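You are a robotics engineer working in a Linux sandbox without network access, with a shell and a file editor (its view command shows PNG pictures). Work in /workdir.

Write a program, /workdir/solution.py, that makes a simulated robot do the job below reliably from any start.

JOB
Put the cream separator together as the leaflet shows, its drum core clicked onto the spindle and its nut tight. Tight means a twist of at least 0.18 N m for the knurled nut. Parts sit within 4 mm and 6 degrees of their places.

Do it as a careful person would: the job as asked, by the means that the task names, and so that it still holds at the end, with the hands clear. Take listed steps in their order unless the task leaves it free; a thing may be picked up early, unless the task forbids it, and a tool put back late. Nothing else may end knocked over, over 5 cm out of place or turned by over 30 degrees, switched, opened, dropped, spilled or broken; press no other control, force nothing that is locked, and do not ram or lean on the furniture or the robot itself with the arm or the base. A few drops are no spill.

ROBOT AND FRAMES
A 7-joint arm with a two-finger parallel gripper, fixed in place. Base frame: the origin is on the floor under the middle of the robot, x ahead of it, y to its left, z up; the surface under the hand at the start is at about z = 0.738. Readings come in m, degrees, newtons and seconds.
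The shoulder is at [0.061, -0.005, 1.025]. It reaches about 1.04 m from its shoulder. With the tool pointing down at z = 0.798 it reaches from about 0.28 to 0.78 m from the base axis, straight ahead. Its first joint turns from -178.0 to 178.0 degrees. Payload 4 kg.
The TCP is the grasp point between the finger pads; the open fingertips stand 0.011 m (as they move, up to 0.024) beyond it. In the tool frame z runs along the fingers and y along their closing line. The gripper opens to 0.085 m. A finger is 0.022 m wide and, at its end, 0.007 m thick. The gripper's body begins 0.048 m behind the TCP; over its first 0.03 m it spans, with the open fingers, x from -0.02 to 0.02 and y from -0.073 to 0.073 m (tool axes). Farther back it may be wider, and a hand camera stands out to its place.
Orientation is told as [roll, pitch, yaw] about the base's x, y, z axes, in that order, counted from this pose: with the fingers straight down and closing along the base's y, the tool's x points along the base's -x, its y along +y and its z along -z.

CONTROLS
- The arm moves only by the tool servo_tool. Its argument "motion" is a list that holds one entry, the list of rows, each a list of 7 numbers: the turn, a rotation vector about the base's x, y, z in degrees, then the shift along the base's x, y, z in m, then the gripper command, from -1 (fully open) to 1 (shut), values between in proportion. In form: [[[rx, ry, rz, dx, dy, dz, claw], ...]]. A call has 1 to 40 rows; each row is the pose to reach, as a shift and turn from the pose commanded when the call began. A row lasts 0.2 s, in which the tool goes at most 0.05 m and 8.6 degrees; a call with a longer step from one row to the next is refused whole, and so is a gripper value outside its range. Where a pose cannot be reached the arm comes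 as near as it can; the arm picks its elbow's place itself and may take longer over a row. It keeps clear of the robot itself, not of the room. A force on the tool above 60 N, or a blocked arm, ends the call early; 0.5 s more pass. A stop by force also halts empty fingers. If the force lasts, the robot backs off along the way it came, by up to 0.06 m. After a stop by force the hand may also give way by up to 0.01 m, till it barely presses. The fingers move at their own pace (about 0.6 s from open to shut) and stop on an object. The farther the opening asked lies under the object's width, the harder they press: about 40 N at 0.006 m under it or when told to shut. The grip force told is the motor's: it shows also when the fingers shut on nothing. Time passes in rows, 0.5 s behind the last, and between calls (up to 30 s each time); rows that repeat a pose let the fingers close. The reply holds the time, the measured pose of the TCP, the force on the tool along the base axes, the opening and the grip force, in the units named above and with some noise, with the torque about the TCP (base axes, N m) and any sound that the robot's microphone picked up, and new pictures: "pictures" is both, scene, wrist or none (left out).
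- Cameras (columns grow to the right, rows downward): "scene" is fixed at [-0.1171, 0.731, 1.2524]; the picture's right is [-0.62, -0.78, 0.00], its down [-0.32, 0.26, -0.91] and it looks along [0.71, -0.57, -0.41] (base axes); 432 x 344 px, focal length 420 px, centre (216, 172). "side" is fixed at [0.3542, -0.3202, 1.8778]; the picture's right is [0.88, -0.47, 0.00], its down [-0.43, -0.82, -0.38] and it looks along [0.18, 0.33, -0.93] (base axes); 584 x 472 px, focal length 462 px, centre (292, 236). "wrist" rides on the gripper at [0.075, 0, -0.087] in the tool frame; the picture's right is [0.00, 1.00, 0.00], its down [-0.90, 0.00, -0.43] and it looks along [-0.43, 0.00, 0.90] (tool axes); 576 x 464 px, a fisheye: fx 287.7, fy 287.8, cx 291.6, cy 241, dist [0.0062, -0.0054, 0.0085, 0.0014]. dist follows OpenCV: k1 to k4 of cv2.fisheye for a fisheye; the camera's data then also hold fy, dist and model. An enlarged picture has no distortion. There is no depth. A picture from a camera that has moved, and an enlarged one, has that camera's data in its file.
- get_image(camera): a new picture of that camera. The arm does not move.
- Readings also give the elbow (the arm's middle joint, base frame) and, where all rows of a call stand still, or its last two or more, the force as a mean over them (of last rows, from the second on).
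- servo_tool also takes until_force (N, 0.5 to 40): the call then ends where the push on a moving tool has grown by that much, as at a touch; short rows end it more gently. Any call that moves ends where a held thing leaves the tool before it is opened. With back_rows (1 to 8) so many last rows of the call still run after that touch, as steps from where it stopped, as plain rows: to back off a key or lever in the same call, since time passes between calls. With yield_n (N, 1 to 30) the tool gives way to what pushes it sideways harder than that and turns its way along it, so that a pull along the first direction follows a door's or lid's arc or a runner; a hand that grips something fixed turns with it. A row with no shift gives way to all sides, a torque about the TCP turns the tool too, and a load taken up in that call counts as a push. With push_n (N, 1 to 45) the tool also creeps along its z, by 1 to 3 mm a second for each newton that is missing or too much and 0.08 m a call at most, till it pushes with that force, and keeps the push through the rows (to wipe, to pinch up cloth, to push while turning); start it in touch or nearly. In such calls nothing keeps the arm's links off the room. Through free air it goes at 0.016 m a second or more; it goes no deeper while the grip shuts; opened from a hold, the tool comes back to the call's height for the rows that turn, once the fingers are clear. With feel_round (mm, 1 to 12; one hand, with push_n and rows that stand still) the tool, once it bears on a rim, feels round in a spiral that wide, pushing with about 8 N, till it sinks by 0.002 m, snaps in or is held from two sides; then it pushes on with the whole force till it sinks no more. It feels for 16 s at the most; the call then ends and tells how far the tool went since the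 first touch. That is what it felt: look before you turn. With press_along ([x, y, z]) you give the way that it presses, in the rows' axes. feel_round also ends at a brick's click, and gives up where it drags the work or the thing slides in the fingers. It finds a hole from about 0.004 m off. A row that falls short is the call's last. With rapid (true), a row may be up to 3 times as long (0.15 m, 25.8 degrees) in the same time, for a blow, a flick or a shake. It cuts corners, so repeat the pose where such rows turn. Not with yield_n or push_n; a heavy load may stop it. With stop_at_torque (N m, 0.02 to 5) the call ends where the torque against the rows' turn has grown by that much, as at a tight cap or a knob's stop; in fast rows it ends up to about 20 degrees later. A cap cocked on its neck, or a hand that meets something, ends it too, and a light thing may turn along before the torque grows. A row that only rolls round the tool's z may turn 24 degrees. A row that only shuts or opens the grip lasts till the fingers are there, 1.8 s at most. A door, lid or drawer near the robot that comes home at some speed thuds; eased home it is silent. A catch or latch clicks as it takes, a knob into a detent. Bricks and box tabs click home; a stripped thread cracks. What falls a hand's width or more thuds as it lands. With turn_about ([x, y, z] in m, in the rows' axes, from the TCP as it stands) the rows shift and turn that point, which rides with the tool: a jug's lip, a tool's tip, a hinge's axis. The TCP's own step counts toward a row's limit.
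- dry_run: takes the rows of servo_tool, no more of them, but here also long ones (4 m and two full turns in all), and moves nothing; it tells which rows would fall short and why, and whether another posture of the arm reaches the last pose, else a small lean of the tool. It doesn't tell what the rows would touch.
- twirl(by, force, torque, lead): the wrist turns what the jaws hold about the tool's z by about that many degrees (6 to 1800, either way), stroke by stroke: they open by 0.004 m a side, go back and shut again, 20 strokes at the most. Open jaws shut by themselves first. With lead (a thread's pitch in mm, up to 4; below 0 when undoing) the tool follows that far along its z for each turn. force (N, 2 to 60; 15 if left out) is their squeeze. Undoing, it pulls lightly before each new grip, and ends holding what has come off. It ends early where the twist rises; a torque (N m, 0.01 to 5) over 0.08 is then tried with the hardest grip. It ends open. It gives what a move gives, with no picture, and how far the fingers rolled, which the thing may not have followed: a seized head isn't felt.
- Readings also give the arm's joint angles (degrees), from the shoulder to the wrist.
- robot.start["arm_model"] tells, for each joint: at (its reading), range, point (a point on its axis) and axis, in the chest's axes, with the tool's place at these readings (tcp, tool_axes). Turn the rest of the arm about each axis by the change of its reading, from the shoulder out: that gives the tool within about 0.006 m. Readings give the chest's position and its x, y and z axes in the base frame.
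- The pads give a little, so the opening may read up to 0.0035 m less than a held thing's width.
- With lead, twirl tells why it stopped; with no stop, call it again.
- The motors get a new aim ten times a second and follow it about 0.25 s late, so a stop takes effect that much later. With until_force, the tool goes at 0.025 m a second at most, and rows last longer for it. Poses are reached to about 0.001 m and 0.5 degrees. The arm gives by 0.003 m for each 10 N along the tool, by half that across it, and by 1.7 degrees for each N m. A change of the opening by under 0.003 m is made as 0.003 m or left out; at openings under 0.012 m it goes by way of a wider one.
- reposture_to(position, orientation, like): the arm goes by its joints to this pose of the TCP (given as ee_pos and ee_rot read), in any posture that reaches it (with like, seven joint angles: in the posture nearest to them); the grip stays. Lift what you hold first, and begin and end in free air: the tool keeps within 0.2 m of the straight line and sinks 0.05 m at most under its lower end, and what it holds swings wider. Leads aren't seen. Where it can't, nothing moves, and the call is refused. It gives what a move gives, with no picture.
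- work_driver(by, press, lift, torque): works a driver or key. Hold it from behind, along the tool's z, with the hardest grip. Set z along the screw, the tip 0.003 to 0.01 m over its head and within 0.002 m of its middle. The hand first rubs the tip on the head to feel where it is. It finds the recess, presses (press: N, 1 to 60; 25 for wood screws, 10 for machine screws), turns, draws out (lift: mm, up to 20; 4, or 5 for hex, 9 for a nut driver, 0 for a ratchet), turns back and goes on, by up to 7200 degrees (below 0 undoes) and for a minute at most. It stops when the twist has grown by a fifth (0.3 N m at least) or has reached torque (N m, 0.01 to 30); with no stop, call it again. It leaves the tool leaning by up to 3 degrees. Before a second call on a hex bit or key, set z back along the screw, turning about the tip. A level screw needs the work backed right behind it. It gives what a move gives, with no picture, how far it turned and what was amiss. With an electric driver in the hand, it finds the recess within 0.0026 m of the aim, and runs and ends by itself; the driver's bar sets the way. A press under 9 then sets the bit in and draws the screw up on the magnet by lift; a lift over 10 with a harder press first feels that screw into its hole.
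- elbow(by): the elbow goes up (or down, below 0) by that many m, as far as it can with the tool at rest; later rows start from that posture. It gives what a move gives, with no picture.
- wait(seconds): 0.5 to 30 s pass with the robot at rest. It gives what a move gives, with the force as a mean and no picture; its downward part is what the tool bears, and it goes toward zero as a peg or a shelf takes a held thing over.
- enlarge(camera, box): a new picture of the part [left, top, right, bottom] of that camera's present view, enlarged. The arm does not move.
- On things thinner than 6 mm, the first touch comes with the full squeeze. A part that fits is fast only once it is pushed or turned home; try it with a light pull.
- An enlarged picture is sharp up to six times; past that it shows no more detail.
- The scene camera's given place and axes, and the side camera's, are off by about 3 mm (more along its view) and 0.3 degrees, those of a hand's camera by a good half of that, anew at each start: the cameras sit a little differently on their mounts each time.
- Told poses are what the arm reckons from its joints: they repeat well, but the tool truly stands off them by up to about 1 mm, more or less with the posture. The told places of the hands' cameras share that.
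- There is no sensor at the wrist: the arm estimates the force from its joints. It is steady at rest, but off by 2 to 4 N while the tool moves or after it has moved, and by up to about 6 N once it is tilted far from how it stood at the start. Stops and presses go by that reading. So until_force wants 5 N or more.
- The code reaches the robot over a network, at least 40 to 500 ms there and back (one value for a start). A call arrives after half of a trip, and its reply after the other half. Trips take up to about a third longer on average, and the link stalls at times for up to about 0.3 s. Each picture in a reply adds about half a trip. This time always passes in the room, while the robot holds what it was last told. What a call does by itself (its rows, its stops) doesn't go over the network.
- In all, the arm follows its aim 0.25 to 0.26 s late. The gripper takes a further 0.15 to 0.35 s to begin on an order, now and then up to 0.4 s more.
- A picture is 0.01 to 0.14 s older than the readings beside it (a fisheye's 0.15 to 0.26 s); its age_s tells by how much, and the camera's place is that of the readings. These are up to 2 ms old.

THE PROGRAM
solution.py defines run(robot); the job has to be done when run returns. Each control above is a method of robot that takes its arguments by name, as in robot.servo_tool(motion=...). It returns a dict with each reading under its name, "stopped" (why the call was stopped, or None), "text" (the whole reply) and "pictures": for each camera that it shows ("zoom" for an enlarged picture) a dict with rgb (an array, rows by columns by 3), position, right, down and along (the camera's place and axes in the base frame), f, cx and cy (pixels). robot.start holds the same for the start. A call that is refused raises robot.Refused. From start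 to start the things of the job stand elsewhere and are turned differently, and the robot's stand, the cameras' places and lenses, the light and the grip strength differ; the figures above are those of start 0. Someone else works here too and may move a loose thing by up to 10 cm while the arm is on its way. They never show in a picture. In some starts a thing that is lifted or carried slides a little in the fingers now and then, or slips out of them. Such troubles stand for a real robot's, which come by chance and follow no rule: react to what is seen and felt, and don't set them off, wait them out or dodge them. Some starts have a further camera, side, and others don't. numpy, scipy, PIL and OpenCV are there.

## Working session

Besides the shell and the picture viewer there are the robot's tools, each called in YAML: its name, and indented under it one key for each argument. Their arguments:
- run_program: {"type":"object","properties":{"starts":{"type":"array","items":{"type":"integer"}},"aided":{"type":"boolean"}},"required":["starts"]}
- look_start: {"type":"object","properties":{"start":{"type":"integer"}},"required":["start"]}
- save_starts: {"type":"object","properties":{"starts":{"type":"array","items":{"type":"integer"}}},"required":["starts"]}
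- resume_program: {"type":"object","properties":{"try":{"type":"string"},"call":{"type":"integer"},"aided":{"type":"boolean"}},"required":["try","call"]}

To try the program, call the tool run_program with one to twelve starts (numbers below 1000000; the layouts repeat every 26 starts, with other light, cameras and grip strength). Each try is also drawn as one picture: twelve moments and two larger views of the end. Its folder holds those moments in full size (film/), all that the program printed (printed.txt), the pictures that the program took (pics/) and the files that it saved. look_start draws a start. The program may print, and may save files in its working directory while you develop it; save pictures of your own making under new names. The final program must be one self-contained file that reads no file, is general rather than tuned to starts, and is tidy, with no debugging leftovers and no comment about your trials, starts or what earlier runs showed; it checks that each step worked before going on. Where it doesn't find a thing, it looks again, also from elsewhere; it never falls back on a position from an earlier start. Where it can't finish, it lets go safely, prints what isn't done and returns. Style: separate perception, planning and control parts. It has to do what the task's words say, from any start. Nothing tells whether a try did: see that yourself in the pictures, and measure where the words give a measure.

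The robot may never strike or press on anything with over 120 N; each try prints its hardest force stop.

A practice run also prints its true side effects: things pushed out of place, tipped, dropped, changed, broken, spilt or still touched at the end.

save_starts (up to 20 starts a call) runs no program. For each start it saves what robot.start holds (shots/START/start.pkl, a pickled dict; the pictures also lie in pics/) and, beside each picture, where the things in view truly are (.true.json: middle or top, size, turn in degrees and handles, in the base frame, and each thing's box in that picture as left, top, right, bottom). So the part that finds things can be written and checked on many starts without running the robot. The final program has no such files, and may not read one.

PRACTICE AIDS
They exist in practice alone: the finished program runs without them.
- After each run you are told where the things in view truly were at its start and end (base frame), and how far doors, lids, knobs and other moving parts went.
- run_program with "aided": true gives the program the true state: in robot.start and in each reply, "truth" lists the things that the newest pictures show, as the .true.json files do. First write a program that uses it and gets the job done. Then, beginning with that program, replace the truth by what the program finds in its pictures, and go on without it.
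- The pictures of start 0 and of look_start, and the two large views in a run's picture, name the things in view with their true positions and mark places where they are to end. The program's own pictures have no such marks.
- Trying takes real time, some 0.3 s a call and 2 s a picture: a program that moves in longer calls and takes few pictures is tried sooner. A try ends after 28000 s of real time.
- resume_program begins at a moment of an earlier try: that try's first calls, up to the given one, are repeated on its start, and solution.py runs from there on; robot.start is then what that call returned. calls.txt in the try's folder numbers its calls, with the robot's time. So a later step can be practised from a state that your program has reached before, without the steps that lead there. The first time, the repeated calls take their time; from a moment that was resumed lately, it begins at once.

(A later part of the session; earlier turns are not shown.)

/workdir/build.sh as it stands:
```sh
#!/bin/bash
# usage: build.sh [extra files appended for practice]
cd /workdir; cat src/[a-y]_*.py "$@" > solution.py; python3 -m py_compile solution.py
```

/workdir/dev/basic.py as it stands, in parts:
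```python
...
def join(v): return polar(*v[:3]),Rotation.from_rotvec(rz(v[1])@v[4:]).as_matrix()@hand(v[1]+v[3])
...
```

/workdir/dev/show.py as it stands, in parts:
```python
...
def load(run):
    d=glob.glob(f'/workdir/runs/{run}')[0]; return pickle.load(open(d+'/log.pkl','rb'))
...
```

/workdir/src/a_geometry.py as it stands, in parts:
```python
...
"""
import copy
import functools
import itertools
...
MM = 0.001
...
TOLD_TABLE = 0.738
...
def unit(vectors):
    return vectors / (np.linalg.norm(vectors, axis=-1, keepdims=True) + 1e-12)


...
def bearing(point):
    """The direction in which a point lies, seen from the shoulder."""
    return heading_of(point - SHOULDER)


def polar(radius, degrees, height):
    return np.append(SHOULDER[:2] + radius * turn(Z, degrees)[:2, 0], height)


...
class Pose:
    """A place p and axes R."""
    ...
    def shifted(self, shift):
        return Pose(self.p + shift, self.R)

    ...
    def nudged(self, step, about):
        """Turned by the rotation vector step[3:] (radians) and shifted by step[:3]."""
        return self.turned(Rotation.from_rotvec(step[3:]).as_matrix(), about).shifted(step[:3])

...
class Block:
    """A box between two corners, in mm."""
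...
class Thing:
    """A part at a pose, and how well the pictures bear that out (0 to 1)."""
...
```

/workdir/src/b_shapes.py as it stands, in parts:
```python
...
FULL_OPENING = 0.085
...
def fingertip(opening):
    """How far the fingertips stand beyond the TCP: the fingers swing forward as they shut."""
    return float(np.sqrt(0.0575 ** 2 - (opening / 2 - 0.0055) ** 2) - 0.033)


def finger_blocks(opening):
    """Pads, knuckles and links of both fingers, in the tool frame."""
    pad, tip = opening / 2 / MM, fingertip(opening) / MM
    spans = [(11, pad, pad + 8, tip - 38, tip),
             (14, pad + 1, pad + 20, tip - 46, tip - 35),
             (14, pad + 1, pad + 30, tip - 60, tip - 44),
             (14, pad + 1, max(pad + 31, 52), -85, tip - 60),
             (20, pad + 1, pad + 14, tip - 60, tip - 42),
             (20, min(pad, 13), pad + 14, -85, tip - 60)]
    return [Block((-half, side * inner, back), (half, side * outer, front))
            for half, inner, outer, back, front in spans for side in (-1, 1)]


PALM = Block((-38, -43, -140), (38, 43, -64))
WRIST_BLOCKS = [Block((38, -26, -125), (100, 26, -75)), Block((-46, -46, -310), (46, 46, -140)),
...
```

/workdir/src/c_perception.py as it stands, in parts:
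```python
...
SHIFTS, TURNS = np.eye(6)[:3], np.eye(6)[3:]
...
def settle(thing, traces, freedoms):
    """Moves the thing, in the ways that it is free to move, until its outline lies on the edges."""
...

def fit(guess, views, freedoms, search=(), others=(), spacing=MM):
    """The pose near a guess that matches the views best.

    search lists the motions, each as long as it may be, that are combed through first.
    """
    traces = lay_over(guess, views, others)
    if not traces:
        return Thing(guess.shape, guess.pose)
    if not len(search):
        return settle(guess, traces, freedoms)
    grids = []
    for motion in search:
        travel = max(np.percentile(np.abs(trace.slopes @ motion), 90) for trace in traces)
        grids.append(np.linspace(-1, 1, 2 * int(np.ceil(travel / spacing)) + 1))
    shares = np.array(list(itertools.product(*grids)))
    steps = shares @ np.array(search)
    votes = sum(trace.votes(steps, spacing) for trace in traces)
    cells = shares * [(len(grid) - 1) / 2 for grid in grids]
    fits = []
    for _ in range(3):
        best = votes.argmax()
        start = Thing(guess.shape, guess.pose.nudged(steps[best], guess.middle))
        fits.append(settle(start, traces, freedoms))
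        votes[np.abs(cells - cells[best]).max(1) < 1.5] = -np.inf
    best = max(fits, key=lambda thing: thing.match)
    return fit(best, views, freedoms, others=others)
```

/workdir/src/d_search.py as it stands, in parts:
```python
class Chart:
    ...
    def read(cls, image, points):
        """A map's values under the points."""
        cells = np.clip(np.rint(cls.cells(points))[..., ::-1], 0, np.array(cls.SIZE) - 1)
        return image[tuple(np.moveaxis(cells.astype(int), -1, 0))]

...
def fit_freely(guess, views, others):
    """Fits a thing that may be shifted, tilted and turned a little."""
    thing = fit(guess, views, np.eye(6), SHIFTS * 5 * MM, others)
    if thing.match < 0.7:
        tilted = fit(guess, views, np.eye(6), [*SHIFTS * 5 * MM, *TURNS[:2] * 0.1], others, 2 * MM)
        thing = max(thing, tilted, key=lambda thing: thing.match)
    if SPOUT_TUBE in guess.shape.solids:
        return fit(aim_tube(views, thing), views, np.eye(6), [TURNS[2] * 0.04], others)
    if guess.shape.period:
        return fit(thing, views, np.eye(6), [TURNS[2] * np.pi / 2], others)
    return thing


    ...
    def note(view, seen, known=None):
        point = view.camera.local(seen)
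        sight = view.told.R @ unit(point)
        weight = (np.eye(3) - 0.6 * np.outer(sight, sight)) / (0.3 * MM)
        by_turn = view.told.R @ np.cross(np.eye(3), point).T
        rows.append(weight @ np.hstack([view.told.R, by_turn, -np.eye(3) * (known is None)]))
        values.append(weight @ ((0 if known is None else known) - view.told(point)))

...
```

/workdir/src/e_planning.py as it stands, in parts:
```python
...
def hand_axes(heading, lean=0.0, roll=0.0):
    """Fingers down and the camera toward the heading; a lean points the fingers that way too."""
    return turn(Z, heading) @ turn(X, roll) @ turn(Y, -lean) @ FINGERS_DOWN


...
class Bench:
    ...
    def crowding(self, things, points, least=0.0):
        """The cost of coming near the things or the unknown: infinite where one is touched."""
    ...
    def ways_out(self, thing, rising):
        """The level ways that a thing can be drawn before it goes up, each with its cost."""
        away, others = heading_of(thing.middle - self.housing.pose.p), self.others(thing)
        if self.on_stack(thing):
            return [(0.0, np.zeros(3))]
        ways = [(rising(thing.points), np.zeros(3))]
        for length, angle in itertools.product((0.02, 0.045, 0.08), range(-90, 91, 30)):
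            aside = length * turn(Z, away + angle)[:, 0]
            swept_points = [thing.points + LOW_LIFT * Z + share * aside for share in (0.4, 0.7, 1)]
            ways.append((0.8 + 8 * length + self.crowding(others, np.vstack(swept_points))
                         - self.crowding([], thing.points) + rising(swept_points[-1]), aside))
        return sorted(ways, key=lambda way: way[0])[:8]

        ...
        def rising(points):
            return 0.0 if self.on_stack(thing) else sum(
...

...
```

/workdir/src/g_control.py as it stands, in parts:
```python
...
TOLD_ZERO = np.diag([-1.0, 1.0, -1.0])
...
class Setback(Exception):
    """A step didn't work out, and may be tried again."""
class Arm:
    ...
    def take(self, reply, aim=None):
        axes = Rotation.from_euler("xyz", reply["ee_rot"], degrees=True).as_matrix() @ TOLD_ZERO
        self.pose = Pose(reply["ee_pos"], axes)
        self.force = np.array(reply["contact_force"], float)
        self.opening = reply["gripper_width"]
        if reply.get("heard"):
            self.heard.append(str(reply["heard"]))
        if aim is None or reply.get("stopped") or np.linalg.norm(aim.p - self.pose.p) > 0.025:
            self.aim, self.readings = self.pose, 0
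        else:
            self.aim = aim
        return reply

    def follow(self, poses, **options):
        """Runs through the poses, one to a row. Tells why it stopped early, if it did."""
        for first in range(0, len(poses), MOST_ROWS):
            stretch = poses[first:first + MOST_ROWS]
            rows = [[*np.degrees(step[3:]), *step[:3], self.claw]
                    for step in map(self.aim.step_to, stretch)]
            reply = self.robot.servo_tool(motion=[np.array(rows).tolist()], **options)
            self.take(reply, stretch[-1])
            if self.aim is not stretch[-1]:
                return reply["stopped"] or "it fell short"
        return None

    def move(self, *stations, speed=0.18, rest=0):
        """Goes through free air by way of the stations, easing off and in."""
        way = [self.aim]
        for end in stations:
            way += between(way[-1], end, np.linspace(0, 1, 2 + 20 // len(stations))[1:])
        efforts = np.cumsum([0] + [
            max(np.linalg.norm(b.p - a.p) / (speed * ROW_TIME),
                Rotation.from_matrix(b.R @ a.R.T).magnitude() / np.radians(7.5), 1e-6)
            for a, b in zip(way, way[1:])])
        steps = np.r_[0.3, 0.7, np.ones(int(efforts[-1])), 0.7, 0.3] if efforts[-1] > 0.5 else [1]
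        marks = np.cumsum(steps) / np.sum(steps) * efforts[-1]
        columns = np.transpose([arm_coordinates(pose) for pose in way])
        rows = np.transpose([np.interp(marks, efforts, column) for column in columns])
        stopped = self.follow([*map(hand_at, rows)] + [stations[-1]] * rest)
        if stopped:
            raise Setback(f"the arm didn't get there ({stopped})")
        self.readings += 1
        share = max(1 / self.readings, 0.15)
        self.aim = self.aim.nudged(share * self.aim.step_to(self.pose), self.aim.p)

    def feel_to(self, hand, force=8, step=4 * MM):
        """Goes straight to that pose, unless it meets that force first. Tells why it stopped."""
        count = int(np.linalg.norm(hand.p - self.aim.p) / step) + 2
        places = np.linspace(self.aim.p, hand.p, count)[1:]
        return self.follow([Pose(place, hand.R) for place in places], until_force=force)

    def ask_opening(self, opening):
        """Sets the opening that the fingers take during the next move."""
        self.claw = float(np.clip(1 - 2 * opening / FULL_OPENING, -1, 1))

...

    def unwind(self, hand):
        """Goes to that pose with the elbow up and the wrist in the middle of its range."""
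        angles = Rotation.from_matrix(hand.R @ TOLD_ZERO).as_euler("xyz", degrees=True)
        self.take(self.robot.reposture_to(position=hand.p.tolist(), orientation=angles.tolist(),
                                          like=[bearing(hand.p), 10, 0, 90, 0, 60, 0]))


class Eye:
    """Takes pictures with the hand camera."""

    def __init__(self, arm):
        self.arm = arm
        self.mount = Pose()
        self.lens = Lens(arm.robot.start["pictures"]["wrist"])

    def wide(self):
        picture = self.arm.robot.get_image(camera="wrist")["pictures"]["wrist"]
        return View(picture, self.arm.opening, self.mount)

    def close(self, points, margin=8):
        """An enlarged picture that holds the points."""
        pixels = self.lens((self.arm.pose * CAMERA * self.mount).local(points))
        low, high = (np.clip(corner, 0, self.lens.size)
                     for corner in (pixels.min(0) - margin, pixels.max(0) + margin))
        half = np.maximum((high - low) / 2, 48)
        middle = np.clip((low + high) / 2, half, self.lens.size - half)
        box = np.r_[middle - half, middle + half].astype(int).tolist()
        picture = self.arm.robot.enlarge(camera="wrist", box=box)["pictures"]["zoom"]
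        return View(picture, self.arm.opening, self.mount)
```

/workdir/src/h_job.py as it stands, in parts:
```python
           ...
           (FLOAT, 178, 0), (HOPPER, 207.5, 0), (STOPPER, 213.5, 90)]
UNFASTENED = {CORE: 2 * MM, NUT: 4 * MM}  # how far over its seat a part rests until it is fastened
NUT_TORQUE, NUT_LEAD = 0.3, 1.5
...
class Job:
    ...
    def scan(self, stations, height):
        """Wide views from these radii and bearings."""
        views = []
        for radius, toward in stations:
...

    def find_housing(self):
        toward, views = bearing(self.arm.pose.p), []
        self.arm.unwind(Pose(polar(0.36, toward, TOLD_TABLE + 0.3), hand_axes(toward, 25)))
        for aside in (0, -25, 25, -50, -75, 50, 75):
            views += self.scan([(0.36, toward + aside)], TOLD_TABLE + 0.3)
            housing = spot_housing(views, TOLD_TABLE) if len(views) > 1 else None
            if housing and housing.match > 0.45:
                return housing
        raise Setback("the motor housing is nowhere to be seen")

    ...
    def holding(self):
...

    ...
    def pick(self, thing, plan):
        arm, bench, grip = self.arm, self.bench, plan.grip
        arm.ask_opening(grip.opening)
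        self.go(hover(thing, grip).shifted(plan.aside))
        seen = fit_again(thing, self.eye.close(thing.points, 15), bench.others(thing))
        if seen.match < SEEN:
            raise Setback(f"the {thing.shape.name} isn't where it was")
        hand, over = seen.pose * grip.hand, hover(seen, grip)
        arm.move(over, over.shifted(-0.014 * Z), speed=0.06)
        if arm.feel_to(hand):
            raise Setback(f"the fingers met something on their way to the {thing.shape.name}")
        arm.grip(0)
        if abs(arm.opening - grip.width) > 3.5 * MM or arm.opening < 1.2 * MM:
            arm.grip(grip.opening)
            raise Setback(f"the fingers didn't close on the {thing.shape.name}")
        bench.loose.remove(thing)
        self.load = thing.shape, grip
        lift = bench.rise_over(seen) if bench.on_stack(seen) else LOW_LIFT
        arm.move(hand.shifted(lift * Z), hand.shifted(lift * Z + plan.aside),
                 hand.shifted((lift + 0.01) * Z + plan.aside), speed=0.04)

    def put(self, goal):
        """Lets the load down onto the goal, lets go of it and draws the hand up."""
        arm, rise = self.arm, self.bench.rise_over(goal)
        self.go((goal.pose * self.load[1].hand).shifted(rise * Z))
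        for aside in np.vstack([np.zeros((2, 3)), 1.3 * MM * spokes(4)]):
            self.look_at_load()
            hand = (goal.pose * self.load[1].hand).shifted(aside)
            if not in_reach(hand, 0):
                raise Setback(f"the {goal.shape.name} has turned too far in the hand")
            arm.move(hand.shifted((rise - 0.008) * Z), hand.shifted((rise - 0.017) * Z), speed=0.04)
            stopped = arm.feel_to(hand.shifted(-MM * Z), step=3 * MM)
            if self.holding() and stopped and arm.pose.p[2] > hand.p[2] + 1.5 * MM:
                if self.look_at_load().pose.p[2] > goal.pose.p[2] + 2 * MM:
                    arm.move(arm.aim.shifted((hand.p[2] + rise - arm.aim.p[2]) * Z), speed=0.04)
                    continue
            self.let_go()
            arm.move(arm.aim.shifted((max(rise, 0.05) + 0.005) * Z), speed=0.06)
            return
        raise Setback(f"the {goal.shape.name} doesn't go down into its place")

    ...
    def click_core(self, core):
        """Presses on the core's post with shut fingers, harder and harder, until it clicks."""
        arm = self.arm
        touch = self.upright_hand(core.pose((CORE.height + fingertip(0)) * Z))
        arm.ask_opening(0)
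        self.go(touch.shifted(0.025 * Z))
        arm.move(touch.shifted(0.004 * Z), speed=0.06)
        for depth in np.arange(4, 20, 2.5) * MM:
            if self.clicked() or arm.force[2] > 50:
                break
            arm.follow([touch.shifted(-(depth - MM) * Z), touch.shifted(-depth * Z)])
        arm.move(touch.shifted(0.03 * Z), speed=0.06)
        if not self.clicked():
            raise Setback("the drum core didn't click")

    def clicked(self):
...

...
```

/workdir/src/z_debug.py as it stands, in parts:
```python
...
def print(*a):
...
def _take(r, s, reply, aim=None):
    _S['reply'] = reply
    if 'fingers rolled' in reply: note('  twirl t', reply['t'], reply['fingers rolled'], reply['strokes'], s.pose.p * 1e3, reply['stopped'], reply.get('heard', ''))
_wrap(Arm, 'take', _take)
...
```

run_program:
  starts: [0,18,3]
  aided: true

```text
start 0: the program crashed; ended at 661 s after 262 calls; force stops 0; side effects: sep bowl is still touched; picture: runs/011_start0/film.png
truly, at the start (base frame, m): cone disc middle [0.608, -0.084, 0.753], turned -152.0 degrees; cone disc middle [0.514, -0.144, 0.753], turned -18.0 degrees; cone disc middle [0.519, -0.271, 0.753], turned 125.0 degrees; drum hood middle [0.485, 0.109, 0.773], turned 96.0 degrees; milk spout middle [0.436, 0.299, 0.754], turned 98.0 degrees; cream spout middle [0.715, -0.329, 0.754], turned 155.0 degrees; float chamber middle [0.639, 0.265, 0.774], turned -76.0 degrees; orange float middle [0.548, -0.001, 0.751], turned -80.0 degrees; milk hopper middle [0.593, 0.446, 0.777], turned -77.0 degrees; red stopper middle [0.703, 0.014, 0.787], turned -92.0 degrees; drum core middle [0.733, -0.078, 0.785], turned -93.0 degrees; knurled nut middle [0.557, -0.391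, 0.744], turned 144.0 degrees
truly, at the end (base frame, m): cone disc middle [0.657, 0.09, 0.864], turned -125.0 degrees; cone disc middle [0.657, 0.09, 0.852], turned 12.0 degrees; cone disc middle [0.657, 0.089, 0.84], turned 168.0 degrees; drum hood middle [0.657, 0.09, 0.859], turned 94.0 degrees; milk spout middle [0.65, 0.122, 0.843], turned 103.0 degrees; cream spout middle [0.664, 0.059, 0.869], turned -78.0 degrees; float chamber middle [0.657, 0.09, 0.915], turned -153.0 degrees; orange float middle [0.657, 0.089, 0.929], turned -52.0 degrees; milk hopper middle [0.658, 0.089, 1.013], turned -81.0 degrees; red stopper middle [0.53, -0.125, 0.787], turned -168.0 degrees; drum core middle [0.657, 0.09, 0.863], turned -50.0 degrees; knurled nut middle [0.657, 0.09, 0.899], turned -175.0 degrees; wiring chart middle [0.927, -0.014, 0.86], turned 103.0 degrees
Setback: the milk spout isn't where it was.
Traceback (most recent call last):
  File "solution.py", line 1705, in run
    try: _run(robot)
         ~~~~^^^^^^^
  File "solution.py", line 1659, in run
    job.build()
    ~~~~~~~~~^^
  File "solution.py", line 1653, in build
    self.persist(functools.partial(self.fit_part, self.seats[0]))
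    ~~~~~~~~~~~~^^^^^^^^^^^^^^^^^^^^^^^^^^^^^^^^^^^^^^^^^^^^^^^^^
  File "solution.py", line 1644, in persist
    return step(attempt > 0)
  File "solution.py", line 1632, in fit_part
    self.bring(rest)
    ~~~~~~~~~~^^^^^^
  File "solution.py", line 1619, in bring
    self.carry(thing, plan)
    ~~~~~~~~~~^^^^^^^^^^^^^
  File "solution.py", line 1532, in carry
    self.put(plan.goal)
    ~~~~~~~~^^^^^^^^^^^
  File "solution.py", line 1509, in put
    self.look_at_load()
    ~~~~~~~~~~~~~~~~~^^
  File "solution.py", line 1464, in look_at_load
    thing = fit_in_hand(guess, self.arm.pose, self.eye.close(guess.points, 25))
  File "solution.py", line 1685, in g
    t0 = _tm.process_time(); r = f(*a, **k); _S['dt'] = _tm.process_time() - t0; after(r, *a, **k); return r
                                 ~^^^^^^^^^
  File "solution.py", line 851, in fit_in_hand
    thing = fit(guess, [view], freedoms, [*search, roll * 0.03], spacing=0.9 * MM)
  File "solution.py", line 572, in fit
    votes = sum(trace.votes(steps, spacing) for trace in traces)
  File "solution.py", line 572, in <genexpr>
    votes = sum(trace.votes(steps, spacing) for trace in traces)
                ~~~~~~~~~~~^^^^^^^^^^^^^^^^
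  File "solution.py", line 499, in votes
    found = View.sample(self.view.field(max(1.0, 0.4 * spacing / self.pixel)), pixels)
  File "solution.py", line 446, in sample
    values = cv2.remap(image, grid, None, cv2.INTER_LINEAR) if len(grid) else image[:0]
             ~~~~~~~~~^^^^^^^^^^^^^^^^^^^^^^^^^^^^^^^^^^^^^
cv2.error: OpenCV(4.12.0) /io/opencv/modules/imgproc/src/imgwarp.cpp:1713: error: (-215:Assertion failed) dst.cols < SHRT_MAX && dst.rows < SHRT_MAX && src.cols < SHRT_MAX && src.rows < SHRT_MAX in function 'remap'

start 18: the program ran to its end; ended at 18 s after 14 calls; force stops 0; side effects: none; picture: runs/011_start18/film.png
truly, at the start (base frame, m): cone disc middle [0.757, 0.208, 0.76], turned -68.0 degrees; cone disc middle [0.53, 0.16, 0.76], turned -162.0 degrees; cone disc middle [0.451, 0.093, 0.76], turned -134.0 degrees; drum hood middle [0.373, 0.17, 0.779], turned 148.0 degrees; milk spout middle [0.131, 0.34, 0.761], turned -67.0 degrees; cream spout middle [0.732, -0.093, 0.761], turned -47.0 degrees; float chamber middle [0.397, 0.467, 0.781], turned -36.0 degrees; orange float middle [0.334, 0.271, 0.758], turned -37.0 degrees; milk hopper middle [0.22, 0.573, 0.784], turned -45.0 degrees; red stopper middle [0.6, 0.43, 0.756], turned -39.0 degrees; drum core middle [0.615, 0.26, 0.791], turned 32.0 degrees; knurled nut middle [0.728, 0.076, 0.751], turned 75.0 degrees
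truly, at the end (base frame, m): cone disc middle [0.757, 0.208, 0.76], turned -68.0 degrees; cone disc middle [0.53, 0.16, 0.76], turned -162.0 degrees; cone disc middle [0.451, 0.093, 0.76], turned -134.0 degrees; drum hood middle [0.373, 0.17, 0.779], turned 148.0 degrees; milk spout middle [0.131, 0.34, 0.761], turned -67.0 degrees; cream spout middle [0.732, -0.093, 0.761], turned -47.0 degrees; float chamber middle [0.397, 0.467, 0.781], turned -36.0 degrees; orange float middle [0.334, 0.271, 0.758], turned -37.0 degrees; milk hopper middle [0.22, 0.573, 0.784], turned -45.0 degrees; red stopper middle [0.6, 0.43, 0.756], turned -39.0 degrees; drum core middle [0.615, 0.26, 0.791], turned 32.0 degrees; knurled nut middle [0.728, 0.076, 0.751], turned 75.0 degrees
Setback: it found no way there; nothing moved.
Setback: it found no way there; nothing moved.
Setback: it found no way there; nothing moved.
Setback: it found no way there; nothing moved.
Setback: it found no way there; nothing moved.
Setback: it found no way there; nothing moved.
Setback: it found no way there; nothing moved.
Not done (too many setbacks): drum core, cone disc, cone disc, cone disc, drum hood, knurled nut, milk spout, cream spout, float chamber, or

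start 3: the program ran to its end; ended at 500 s after 253 calls; force stops 0; side effects: none; picture: runs/011_start3/film.png
truly, at the start (base frame, m): cone disc middle [0.691, -0.037, 0.758], turned -71.0 degrees; cone disc middle [0.693, -0.18, 0.758], turned 36.0 degrees; cone disc middle [0.738, -0.272, 0.758], turned 33.0 degrees; drum hood middle [0.48, -0.021, 0.778], turned 160.0 degrees; milk spout middle [0.4, 0.243, 0.759], turned 124.0 degrees; cream spout middle [0.92, -0.266, 0.759], turned 146.0 degrees; float chamber middle [0.607, 0.278, 0.779], turned -57.0 degrees; orange float middle [0.554, 0.125, 0.756], turned -57.0 degrees; milk hopper middle [0.5, 0.424, 0.782], turned -58.0 degrees; red stopper middle [0.577, -0.118, 0.792], turned -40.0 degrees; drum core middle [0.804, 0.031, 0.79], turned 175.0 degrees; knurled nut middle [0.846, -0.102, 0.749], turned -130.0 degrees; separator leaflet middle [0.702, 0.51, 0.876], turned -58.0 degrees
truly, at the end (base frame, m): cone disc middle [0.691, -0.037, 0.758], turned -71.0 degrees; cone disc middle [0.693, -0.18, 0.758], turned 36.0 degrees; cone disc middle [0.738, -0.272, 0.758], turned 33.0 degrees; drum hood middle [0.48, -0.021, 0.778], turned 160.0 degrees; milk spout middle [0.4, 0.243, 0.759], turned 124.0 degrees; cream spout middle [0.92, -0.266, 0.759], turned 146.0 degrees; float chamber middle [0.607, 0.278, 0.779], turned -57.0 degrees; orange float middle [0.554, 0.125, 0.756], turned -57.0 degrees; milk hopper middle [0.5, 0.424, 0.782], turned -58.0 degrees; red stopper middle [0.577, -0.118, 0.792], turned -40.0 degrees; drum core middle [0.677, 0.108, 0.869], turned -154.0 degrees; knurled nut middle [0.846, -0.102, 0.749], turned -130.0 degrees; wiring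 chart middle [0.967, 0.099, 0.865], turned 122.0 degrees; separator leaflet middle [0.702, 0.51, 0.876], turned -58.0 degrees
Setback: the drum core didn't click.
Setback: the drum core didn't click.
Setback: the drum core didn't click.
Setback: the drum core didn't click.
Setback: the drum core didn't click.
Setback: the drum core didn't click.
Setback: the drum core didn't click.
Not done (too many setbacks): drum core, cone disc, cone disc, cone disc, drum hood, knurled nut, milk spout, cream spout, float chamber, or
```

```bash
cd /workdir; grep -v '^    t' runs/011_start0/notes.txt | cut -c1-260 | awk '/^plan knurled/{f=1} f||/^(spot|housing|stock)/' ; echo; sed -n '/^plan/,/^!!/p' runs/011_start3/notes.txt | head -32 | cut -c1-150; python3 - <<'E'
import pickle,numpy as np
o=[]
for s in range(26):
    d=pickle.load(open(f'shots/{s}/start.pkl','rb')); p=d['ee_pos']; o.append('%d:b%.0f r%.2f z%.2f j1 %.0f j3 %.0f j7 %.0f'%(s,np.degrees(np.arctan2(p[1],p[0]-.06)),np.hypot(p[1],p[0]-.06),p[2],*np.array(d['joint angles'])[[0,2,6]]))
print(' | '.join(o))
E
```

```text
spot housing [657.1 90.7 739.1] 0.52
housing [656.6 89.3 737.8] -167.00 1.07 1.00
stock 9 hopper 593,446 0.57 spout 440,267 0.54 spout 744,-342 0.58 chamber 639,265 0.60 float 548,-2 0.65 hood 485,109 0.58 stand 629,-158 0.72 disc 519,-272 0.52 disc 515,-146 0.50 disc 608,-84 0.45 nut 557,-393 0.67 core 733,-79 0.37 stopper 703,14 0.50 cpu 
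plan knurled nut stack n 6 r0.63 tw-7 lean0 -> r0.60 tw4 lean0 aside [0.0 0.0 0.0] cost 0.00 cpu 0.17
  seen 39 [-0.5 1.4 0.0] 0.00 m 0.92
  held 40 [-0.5 0.1 0.8] [-1.0 -1.5 0.0] m 0.92
  insp knurled nut 41 [-0.6 0.1 1.3] tilt 1.31 yaw 1.75 m 0.89 cpu 0.07
  twirl t 374.40 900.00 6 [655.9 89.3 921.5] None 
  twirl t 410.40 180.00 4 [656.6 89.7 921.4] the twist at the wrist rose to the torque asked for 
  insp knurled nut 43 [-0.1 -0.0 -0.4] tilt 1.22 yaw 1.16 m 0.94 cpu 0.06
plan float chamber stack n 9 r0.64 tw50 lean0 -> r0.60 tw4 lean0 aside [-41.0 18.5 0.0] cost 2.39 cpu 0.22
plan orange float stack n 10 r0.49 tw-30 lean0 -> r0.60 tw4 lean0 aside [0.0 0.0 0.0] cost 0.06 cpu 0.18
plan red stopper stack n 12 None cpu 0.12
plan red stopper table n 7 r0.64 tw87 lean0 -> r0.49 tw87 lean0 aside [10.5 -17.0 0.0] cost 4.51 cpu 0.10
plan red stopper table n 7 r0.64 tw87 lean0 -> r0.49 tw27 lean0 aside [10.5 -17.0 0.0] cost 4.03 cpu 0.10
plan red stopper table n 7 r0.64 tw87 lean0 -> r0.49 tw-33 lean0 aside [10.5 -17.0 0.0] cost 4.06 cpu 0.09
  seen 45 [-0.2 -0.8 0.0] -0.89 m 0.93
  held 46 [-1.0 -0.3 2.6] [-0.3 0.6 -0.0] m 0.85
plan milk spout stack n 7 r0.49 tw40 lean38 -> r0.66 tw68 lean38 aside [0.0 0.0 0.0] cost 3.59 cpu 1.08
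  seen 47 [-0.7 -4.1 0.0] 4.54 m 0.14
!! Setback: the milk spout isn't where it was.
  insp milk spout 48 [3.5 0.8 -4.9] tilt 4.19 yaw 128.47 m 0.23 cpu 0.60
stock 50 hopper 593,446 0.56 spout 475,346 0.54 spout 744,-342 0.58 chamber 639,264 0.56 float 547,-1 0.65 stand 630,-158 0.72 stopper 530,-126 0.47 cpu 7.22
plan float chamber stack n 9 r0.64 tw65 lean0 -> r0.60 tw4 lean0 aside [-79.6 -7.8 0.0] cost 2.84 cpu 0.22
plan orange float stack n 10 r0.49 tw-15 lean0 -> r0.60 tw4 lean0 aside [0.0 0.0 0.0] cost 0.06 cpu 0.17
plan red stopper stack n 12 r0.49 tw-63 lean10 -> r0.60 tw5 lean10 aside [0.0 0.0 0.0] cost 1.11 cpu 0.10
plan milk spout stack n 7 r0.48 tw-59 lean38 -> r0.57 tw-20 lean38 aside [-19.9 -1.8 0.0] cost 4.39 cpu 0.89
  seen 58 [-0.3 0.4 0.0] -0.04 m 0.77
  held 59 [-0.1 0.5 -0.2] [0.6 -0.3 -1.5] m 0.71
  insp milk spout 60 [0.5 1.3 -0.1] tilt 0.37 yaw -0.08 m 0.88 cpu 0.28
plan cream spout stack n 8 r0.72 tw-39 lean10 -> r0.65 tw53 lean10 aside [-78.4 -15.9 0.0] cost -0.08 cpu 0.14
  seen 62 [0.1 0.3 0.0] -0.44 m 0.78
  held 63 [1.1 0.6 -1.3] [-3.0 0.2 -1.2] m 0.80
  insp cream spout 64 [0.6 0.2 -0.3] tilt 0.32 yaw -0.84 m 0.81 cpu 0.32
plan float chamber stack n 9 r0.64 tw65 lean0 -> r0.60 tw4 lean0 aside [-79.6 -7.8 0.0] cost 2.84 cpu 0.24
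  seen 66 [-0.0 0.0 0.0] 0.00 m 0.88
  held 67 [-0.3 0.1 -0.7] [-0.1 -0.1 0.0] m 0.93
  insp float chamber 68 [0.3 -0.2 -0.4] tilt 0.15 yaw 0.37 m 0.91 cpu 0.15
plan orange float stack n 10 r0.49 tw-15 lean0 -> r0.60 tw4 lean0 aside [0.0 0.0 0.0] cost 0.06 cpu 0.23
  seen 70 [-0.5 0.5 0.0] 0.00 m 0.97
  held 71 [0.3 -0.2 -0.5] [-0.6 0.1 -0.0] m 0.83
  insp orange float 72 [0.6 -0.6 0.1] tilt 0.28 yaw -0.09 m 0.97 cpu 0.08
plan red stopper stack n 12 r0.49 tw-63 lean10 -> r0.60 tw5 lean10 aside [0.0 0.0 0.0] cost 1.11 cpu 0.10
plan milk hopper stack n 11 r0.65 tw-34 lean14 -> r0.59 tw-3 lean14 aside [0.0 0.0 0.0] cost 0.08 cpu 0.24
  seen 74 [-0.6 0.3 0.0] 0.00 m 0.81
end cpu 40.63 pictures 76

plan drum core stack n 1 r0.74 tw-17 lean10 -> r0.63 tw7 lean10 aside [0.0 0.0 0.0] cost 1.62 cpu 0.14
    t 76.80 n 19  p [802.7 31.0 882.0] err [-0.3 -0.4 -0.1] F [1.7 -1.0 0.9] w 33.6  
  seen 17 [-1.4 0.4 0.0] 0.00 m 0.96
    t 78.80 n 5  p [801.3 32.1 867.5] err [-0.3 0.3 -0.6] F [1.9 -0.3 0.5] w 33.6  
    t 81.50 n 10 feel p [801.2 31.7 828.5] err [-0.4 -0.1 0.1] F [2.0 0.0 0.5] w 33.6  
    t 82.80 n 1  p [801.3 31.7 828.6] err [-0.3 -0.1 0.2] F [2.0 0.4 0.6] w 18.7  
    t 84.60 n 6  p [801.3 32.0 851.0] err [-0.3 0.2 0.6] F [2.1 -0.3 -1.4] w 18.7  
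    t 87.80 n 11  p [676.0 107.8 947.8] err [-0.1 0.0 0.4] F [1.9 -2.2 -1.2] w 18.7  
  held 18 [0.4 0.0 -0.7] [-0.1 -0.1 -0.0] m 0.94
    t 90.00 n 6  p [675.5 107.8 929.1] err [-0.3 0.1 -0.5] F [2.1 -0.1 -1.2] w 18.7  
    t 92.30 n 8 feel p [675.9 107.6 907.9] err [0.1 -0.1 0.3] F [1.4 0.4 0.5] w 18.7  
    t 93.30 n 1  p [675.9 107.6 908.1] err [0.1 -0.1 0.5] F [1.9 0.2 1.1] w 32.9  
    t 95.60 n 8  p [675.5 107.7 962.9] err [-0.3 0.0 0.3] F [2.0 -0.1 -0.6] w 32.9  
    t 99.20 n 13  p [606.5 168.0 1006.7] err [0.4 -0.6 0.6] F [2.2 -2.5 1.9] w 85.2  
    t 104.20 n 19  p [631.0 27.6 1006.6] err [0.1 0.4 0.5] F [2.1 -0.1 0.0] w 85.2  
  insp drum core 19 [0.6 0.2 -0.7] tilt 0.07 yaw 0.39 m 0.94 cpu 0.12
    t 108.00 n 13  p [678.6 108.7 964.6] err [0.3 0.2 -0.0] F [1.6 -0.4 0.8] w 0.0  
    t 109.70 n 5  p [678.2 108.6 943.7] err [-0.1 0.1 0.1] F [1.3 0.2 1.1] w 0.0  
    t 110.80 n 2  p [678.5 108.5 939.3] err [0.2 0.0 3.7] F [1.4 0.1 5.1] w 0.0  
    t 111.90 n 2  p [678.8 108.6 939.2] err [0.5 0.1 6.1] F [1.6 -0.5 8.0] w 0.0  
    t 113.00 n 2  p [678.6 108.6 939.2] err [0.3 0.1 8.6] F [2.2 -0.3 10.3] w 0.0  
    t 114.00 n 2  p [678.6 108.6 939.2] err [0.3 0.1 11.1] F [1.5 -0.3 14.2] w 0.0  
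    t 115.10 n 2  p [678.7 108.6 939.2] err [0.4 0.1 13.6] F [0.7 -0.7 16.9] w 0.0  
    t 116.20 n 2  p [678.7 108.6 939.2] err [0.4 0.1 16.1] F [-0.2 -0.7 20.9] w 0.0  
    t 117.30 n 2  p [678.8 108.6 939.1] err [0.5 0.1 18.5] F [-0.9 -0.8 23.5] w 0.0  
    t 119.60 n 8  p [678.0 108.6 969.6] err [-0.3 0.1 -0.0] F [1.2 -0.6 -0.2] w 0.0  
!! Setback: the drum core didn't click.
0:b33 r0.43 z1.07 j1 14 j3 -28 j7 138 | 1:b-31 r0.41 z1.13 j1 -12 j3 26 j7 -143 | 2:b34 r0.41 z1.09 j1 18 j3 -20 j7 142 | 3:b34 r0.49 z1.08 j1 25 j3 -16 j7 141 | 4:b-41 r0.41 z1.13 j1 -28 j3 17 j7 -135 | 5:b93 r0.46 z1.05 j1 96 j3 4 j7 88 | 6:b4 r0.40 z1.07 j1 -45 j3 -94 j7 134 | 7:b46 r0.42 z1.11 j1 46 j3 1 j7 134 | 8:b-12 r0.40 z1.06 j1 8 j3 25 j7 -162 | 9:b-2 r0.40 z1.07 j1 124 j3 81 j7 139 | 10:b52 r0.42 z1.09 j1 48 j3 -5 j7 127 | 11:b55 r0.42 z1.10 j1 58 j3 5 j7 126 | 12:b22 r0.40 z1.06 j1 -20 j3 -62 j7 137 | 13:b64 r0.43 z1.10 j1 71 j3 10 j7 119 | 14:b87 r0.45 z1.06 j1 88 j3 1 j7 93 | 15:b13 r0.43 z1.08 j1 -26 j3 -60 j7 147 | 16:b41 r0.41 z1.04 j1 31 j3 -13 j7 136 | 17:b19 r0.48 z1.03 j1 -7 j3 -43 j7 144 | 18:b-10 r0.48 z1.03 j1 16 j3 42 j7 -154 | 19:b-10 r0.41 z1.10 j1 18 j3 37 j7 -161 | 20:b-5 r0.40 z1.07 j1 122 j3 80 j7 141 | 21:b-26 r0.41 z1.13 j1 -4 j3 30 j7 -147 | 22:b24 r0.40 z1.06 j1 -1 j3 -33 j7 148 | 23:b6 r0.40 z1.08 j1 -43 j3 -92 j7 134 | 24:b13 r0.40 z1.10 j1 -32 j3 -69 j7 145 | 25:b37 r0.49 z1.03 j1 33 j3 -7 j7 140
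```

```bash
cd /workdir && cat > dev/ed.py <<'E'
import glob
def sub(old,new,count=1):
    hits=[p for p in glob.glob('/workdir/src/*.py') if old in open(p).read()]
    assert len(hits)==1,(len(hits),old[:60])
    s=open(hits[0]).read(); assert s.count(old)==count,(s.count(old),old[:60]); open(hits[0],'w').write(s.replace(old,new))
def span(start,end,new):
    hits=[p for p in glob.glob('/workdir/src/[a-y]*.py') if start in open(p).read()]
    assert len(hits)==1,(len(hits),start)
    s=open(hits[0]).read(); assert s.count(start)==1,start; a=s.index(start); b=s.index(end,a+1) if end else len(s); open(hits[0],'w').write(s[:a]+new+s[b:])
E
cd dev && python3 - <<'E'
from ed import *
span('def finger_blocks','PALM = ','''def finger_blocks(opening):
    """Pads, knuckles and links of both fingers, in the tool frame."""
    pad, tip, share = opening / 2 / MM, fingertip(opening) / MM, opening / FULL_OPENING
    crank = (62.3 - 7 * (1 - share) ** 2, -63.6 - 23.7 * share)
    spans = [(11, pad, pad + 8, tip - 38, tip), (14, pad + 1, pad + 20, tip - 50, tip - 35),
             (14, 30, crank[0], -94, crank[1])]
    for half, start, end in ((14, (pad + 25.7, tip - 51), crank),
                             (20, (pad + 7.7, tip - 46), (13.2, -77.5))):
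        spans += [(half, y - 6, y + 6, z - 6, z + 6) for y, z in np.linspace(start, end, 5)]
    return [Block((-half, side * inner, back), (half, side * outer, front))
            for half, inner, outer, back, front in spans for side in (-1, 1)]


''')
span('    grids = []\n','\n\n\n','''    search = np.array(search)
    travel = np.max([np.percentile(np.abs(trace.slopes @ search.T), 90, axis=0)
                     for trace in traces], axis=0)
    spacing = finest
    while np.prod(2 * np.ceil(travel / spacing) + 1) > 10000:
        spacing *= 1.2
    halves = np.ceil(travel / spacing).astype(int).clip(1)
    cells = np.array(list(itertools.product(*(range(-half, half + 1) for half in halves))))
    search = search / halves[:, None]
    votes = sum(trace.votes(cells @ search, spacing) for trace in traces)
    fits = []
    for _ in range(3):
        cell = cells[votes.argmax()]
        start = Thing(guess.shape, guess.pose.nudged(cell @ search, guess.middle))
        fits.append(fit(start, views, freedoms, search, others, spacing / 2) if spacing > 1.5 * MM
                    else settle(start, traces, freedoms))
        votes[np.abs(cells - cell).max(1) < 2] = -np.inf
    return fit(max(fits, key=lambda thing: thing.match), views, freedoms, others=others)''')
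sub('others=(), spacing=MM):','others=(), finest=MM):')
import re
p='/workdir/src/d_search.py'; s=open(p).read(); s=s.replace('spacing=','finest='); open(p,'w').write(s)
sub('''        wider = fit(guess, [view], freedoms, search * [[4], [4], [7]], finest=1.8 * MM)
''','''        wider = fit(guess, [view], freedoms, search * [[4], [4], [7]])
''')
sub('[*SHIFTS * 5 * MM, *TURNS[:2] * 0.1], others, 2 * MM)','[*SHIFTS * 5 * MM, *TURNS[:2] * 0.1], others)')
sub('''            ways.append((0.8 + 8 * length + self.crowding(others, np.vstack(swept_points))
                         - self.crowding([], thing.points) + rising(swept_points[-1]), aside))''','''            worse = self.crowding(others, np.vstack(swept_points)) - self.crowding([], thing.points)
            ways.append((0.8 + 8 * length + max(worse, 0) + rising(swept_points[-1]), aside))''')
sub('''        if aim is None or reply.get("stopped") or np.linalg.norm(aim.p - self.pose.p) > 0.025:''','''        if aim is None or reply["stopped"]:''')
sub('''            self.take(reply, stretch[-1])
            if self.aim is not stretch[-1]:
                return reply["stopped"] or "it fell short"
''','''            if self.take(reply, stretch[-1])["stopped"]:
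                return reply["stopped"]
''')
sub('''        if stopped:
            raise Setback(f"the arm didn't get there ({stopped})")
''','''        if stopped or np.linalg.norm(self.aim.p - self.pose.p) > 0.02:
            self.aim, self.readings = self.pose, 0
            raise Setback(stopped or "the arm fell short")
''')
span('    def feel_to','    def ask_opening','''    def feel_to(self, hand, force=8, step=3 * MM):
        """Goes straight to that pose, unless it meets that force. Tells how far short it ends."""
        count = int(np.linalg.norm(hand.p - self.aim.p) / step) + 2
        places = np.linspace(self.aim.p, hand.p, count)
        self.follow([Pose(place, hand.R) for place in places[1:]], until_force=force)
        return (hand.p - self.pose.p) @ unit(hand.p - places[0])

''')
span('    def unwind','class Eye','''    def unwind(self, hands):
        """Goes to the first of the poses that it can, with the elbow up and the wrist in the middle
        of its range."""
        for hand in hands:
            angles = Rotation.from_matrix(hand.R @ TOLD_ZERO).as_euler("xyz", degrees=True)
            with contextlib.suppress(self.robot.Refused):
                return self.take(self.robot.reposture_to(
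                    position=hand.p.tolist(), orientation=angles.tolist(),
                    like=[bearing(hand.p), 10, 0, 90, 0, 60, 0]))
        raise Setback("the arm finds no way into a working posture")


''')
sub('import copy\n','import contextlib\nimport copy\n')
sub('''        toward, views = bearing(self.arm.pose.p), []
        self.arm.unwind(Pose(polar(0.36, toward, TOLD_TABLE + 0.3), hand_axes(toward, 25)))
        for aside in (0, -25, 25, -50, -75, 50, 75):
            views += self.scan([(0.36, toward + aside)], TOLD_TABLE + 0.3)
''','''        bearings, views = (40, 10, 65, -20, -45, 90, -70), []
        self.arm.unwind(Pose(polar(radius, toward, TOLD_TABLE + height), hand_axes(toward, 25))
                        for radius, height in ((0.36, 0.3), (0.44, 0.26), (0.44, 0.38))
                        for toward in bearings)
        for toward in bearings:
            views += self.scan([(0.36, toward)], TOLD_TABLE + 0.3)
''')
sub('housing.match > 0.45','housing.match > 0.4')
sub('''        if arm.feel_to(hand):
            raise Setback(f"the fingers''','''        if arm.feel_to(hand) > 3 * MM:
            raise Setback(f"the fingers''')
sub('''        if arm.feel_to(hand):
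''','''        if arm.feel_to(hand) > 3 * MM:
''')
sub('''            stopped = arm.feel_to(hand.shifted(-MM * Z), step=3 * MM)
            if self.holding() and stopped and arm.pose.p[2] > hand.p[2] + 1.5 * MM:
''','''            if arm.feel_to(hand.shifted(-2 * MM * Z)) > 3.7 * MM:
''')
sub('''        for depth in np.arange(4, 20, 2.5) * MM:
            if self.clicked() or arm.force[2] > 50:
                break
            arm.follow([touch.shifted(-(depth - MM) * Z), touch.shifted(-depth * Z)])
''','''        for depth in np.arange(6, 55, 6) * MM:
            if self.clicked() or arm.force[2] > 49:
                break
            arm.follow([touch.shifted((left - depth) * Z) for left in (4 * MM, 2 * MM, 0)])
''')
sub('NUT: 4 * MM}','NUT: 5 * MM}')
sub("    if 'fingers rolled'","    if 'joint angles' in reply and aim is None: note('  joints', np.array(reply['joint angles']))\n    if 'fingers rolled'")
E
cd ..; ./build.sh src/z_debug.py
```

```text
(no output)
```

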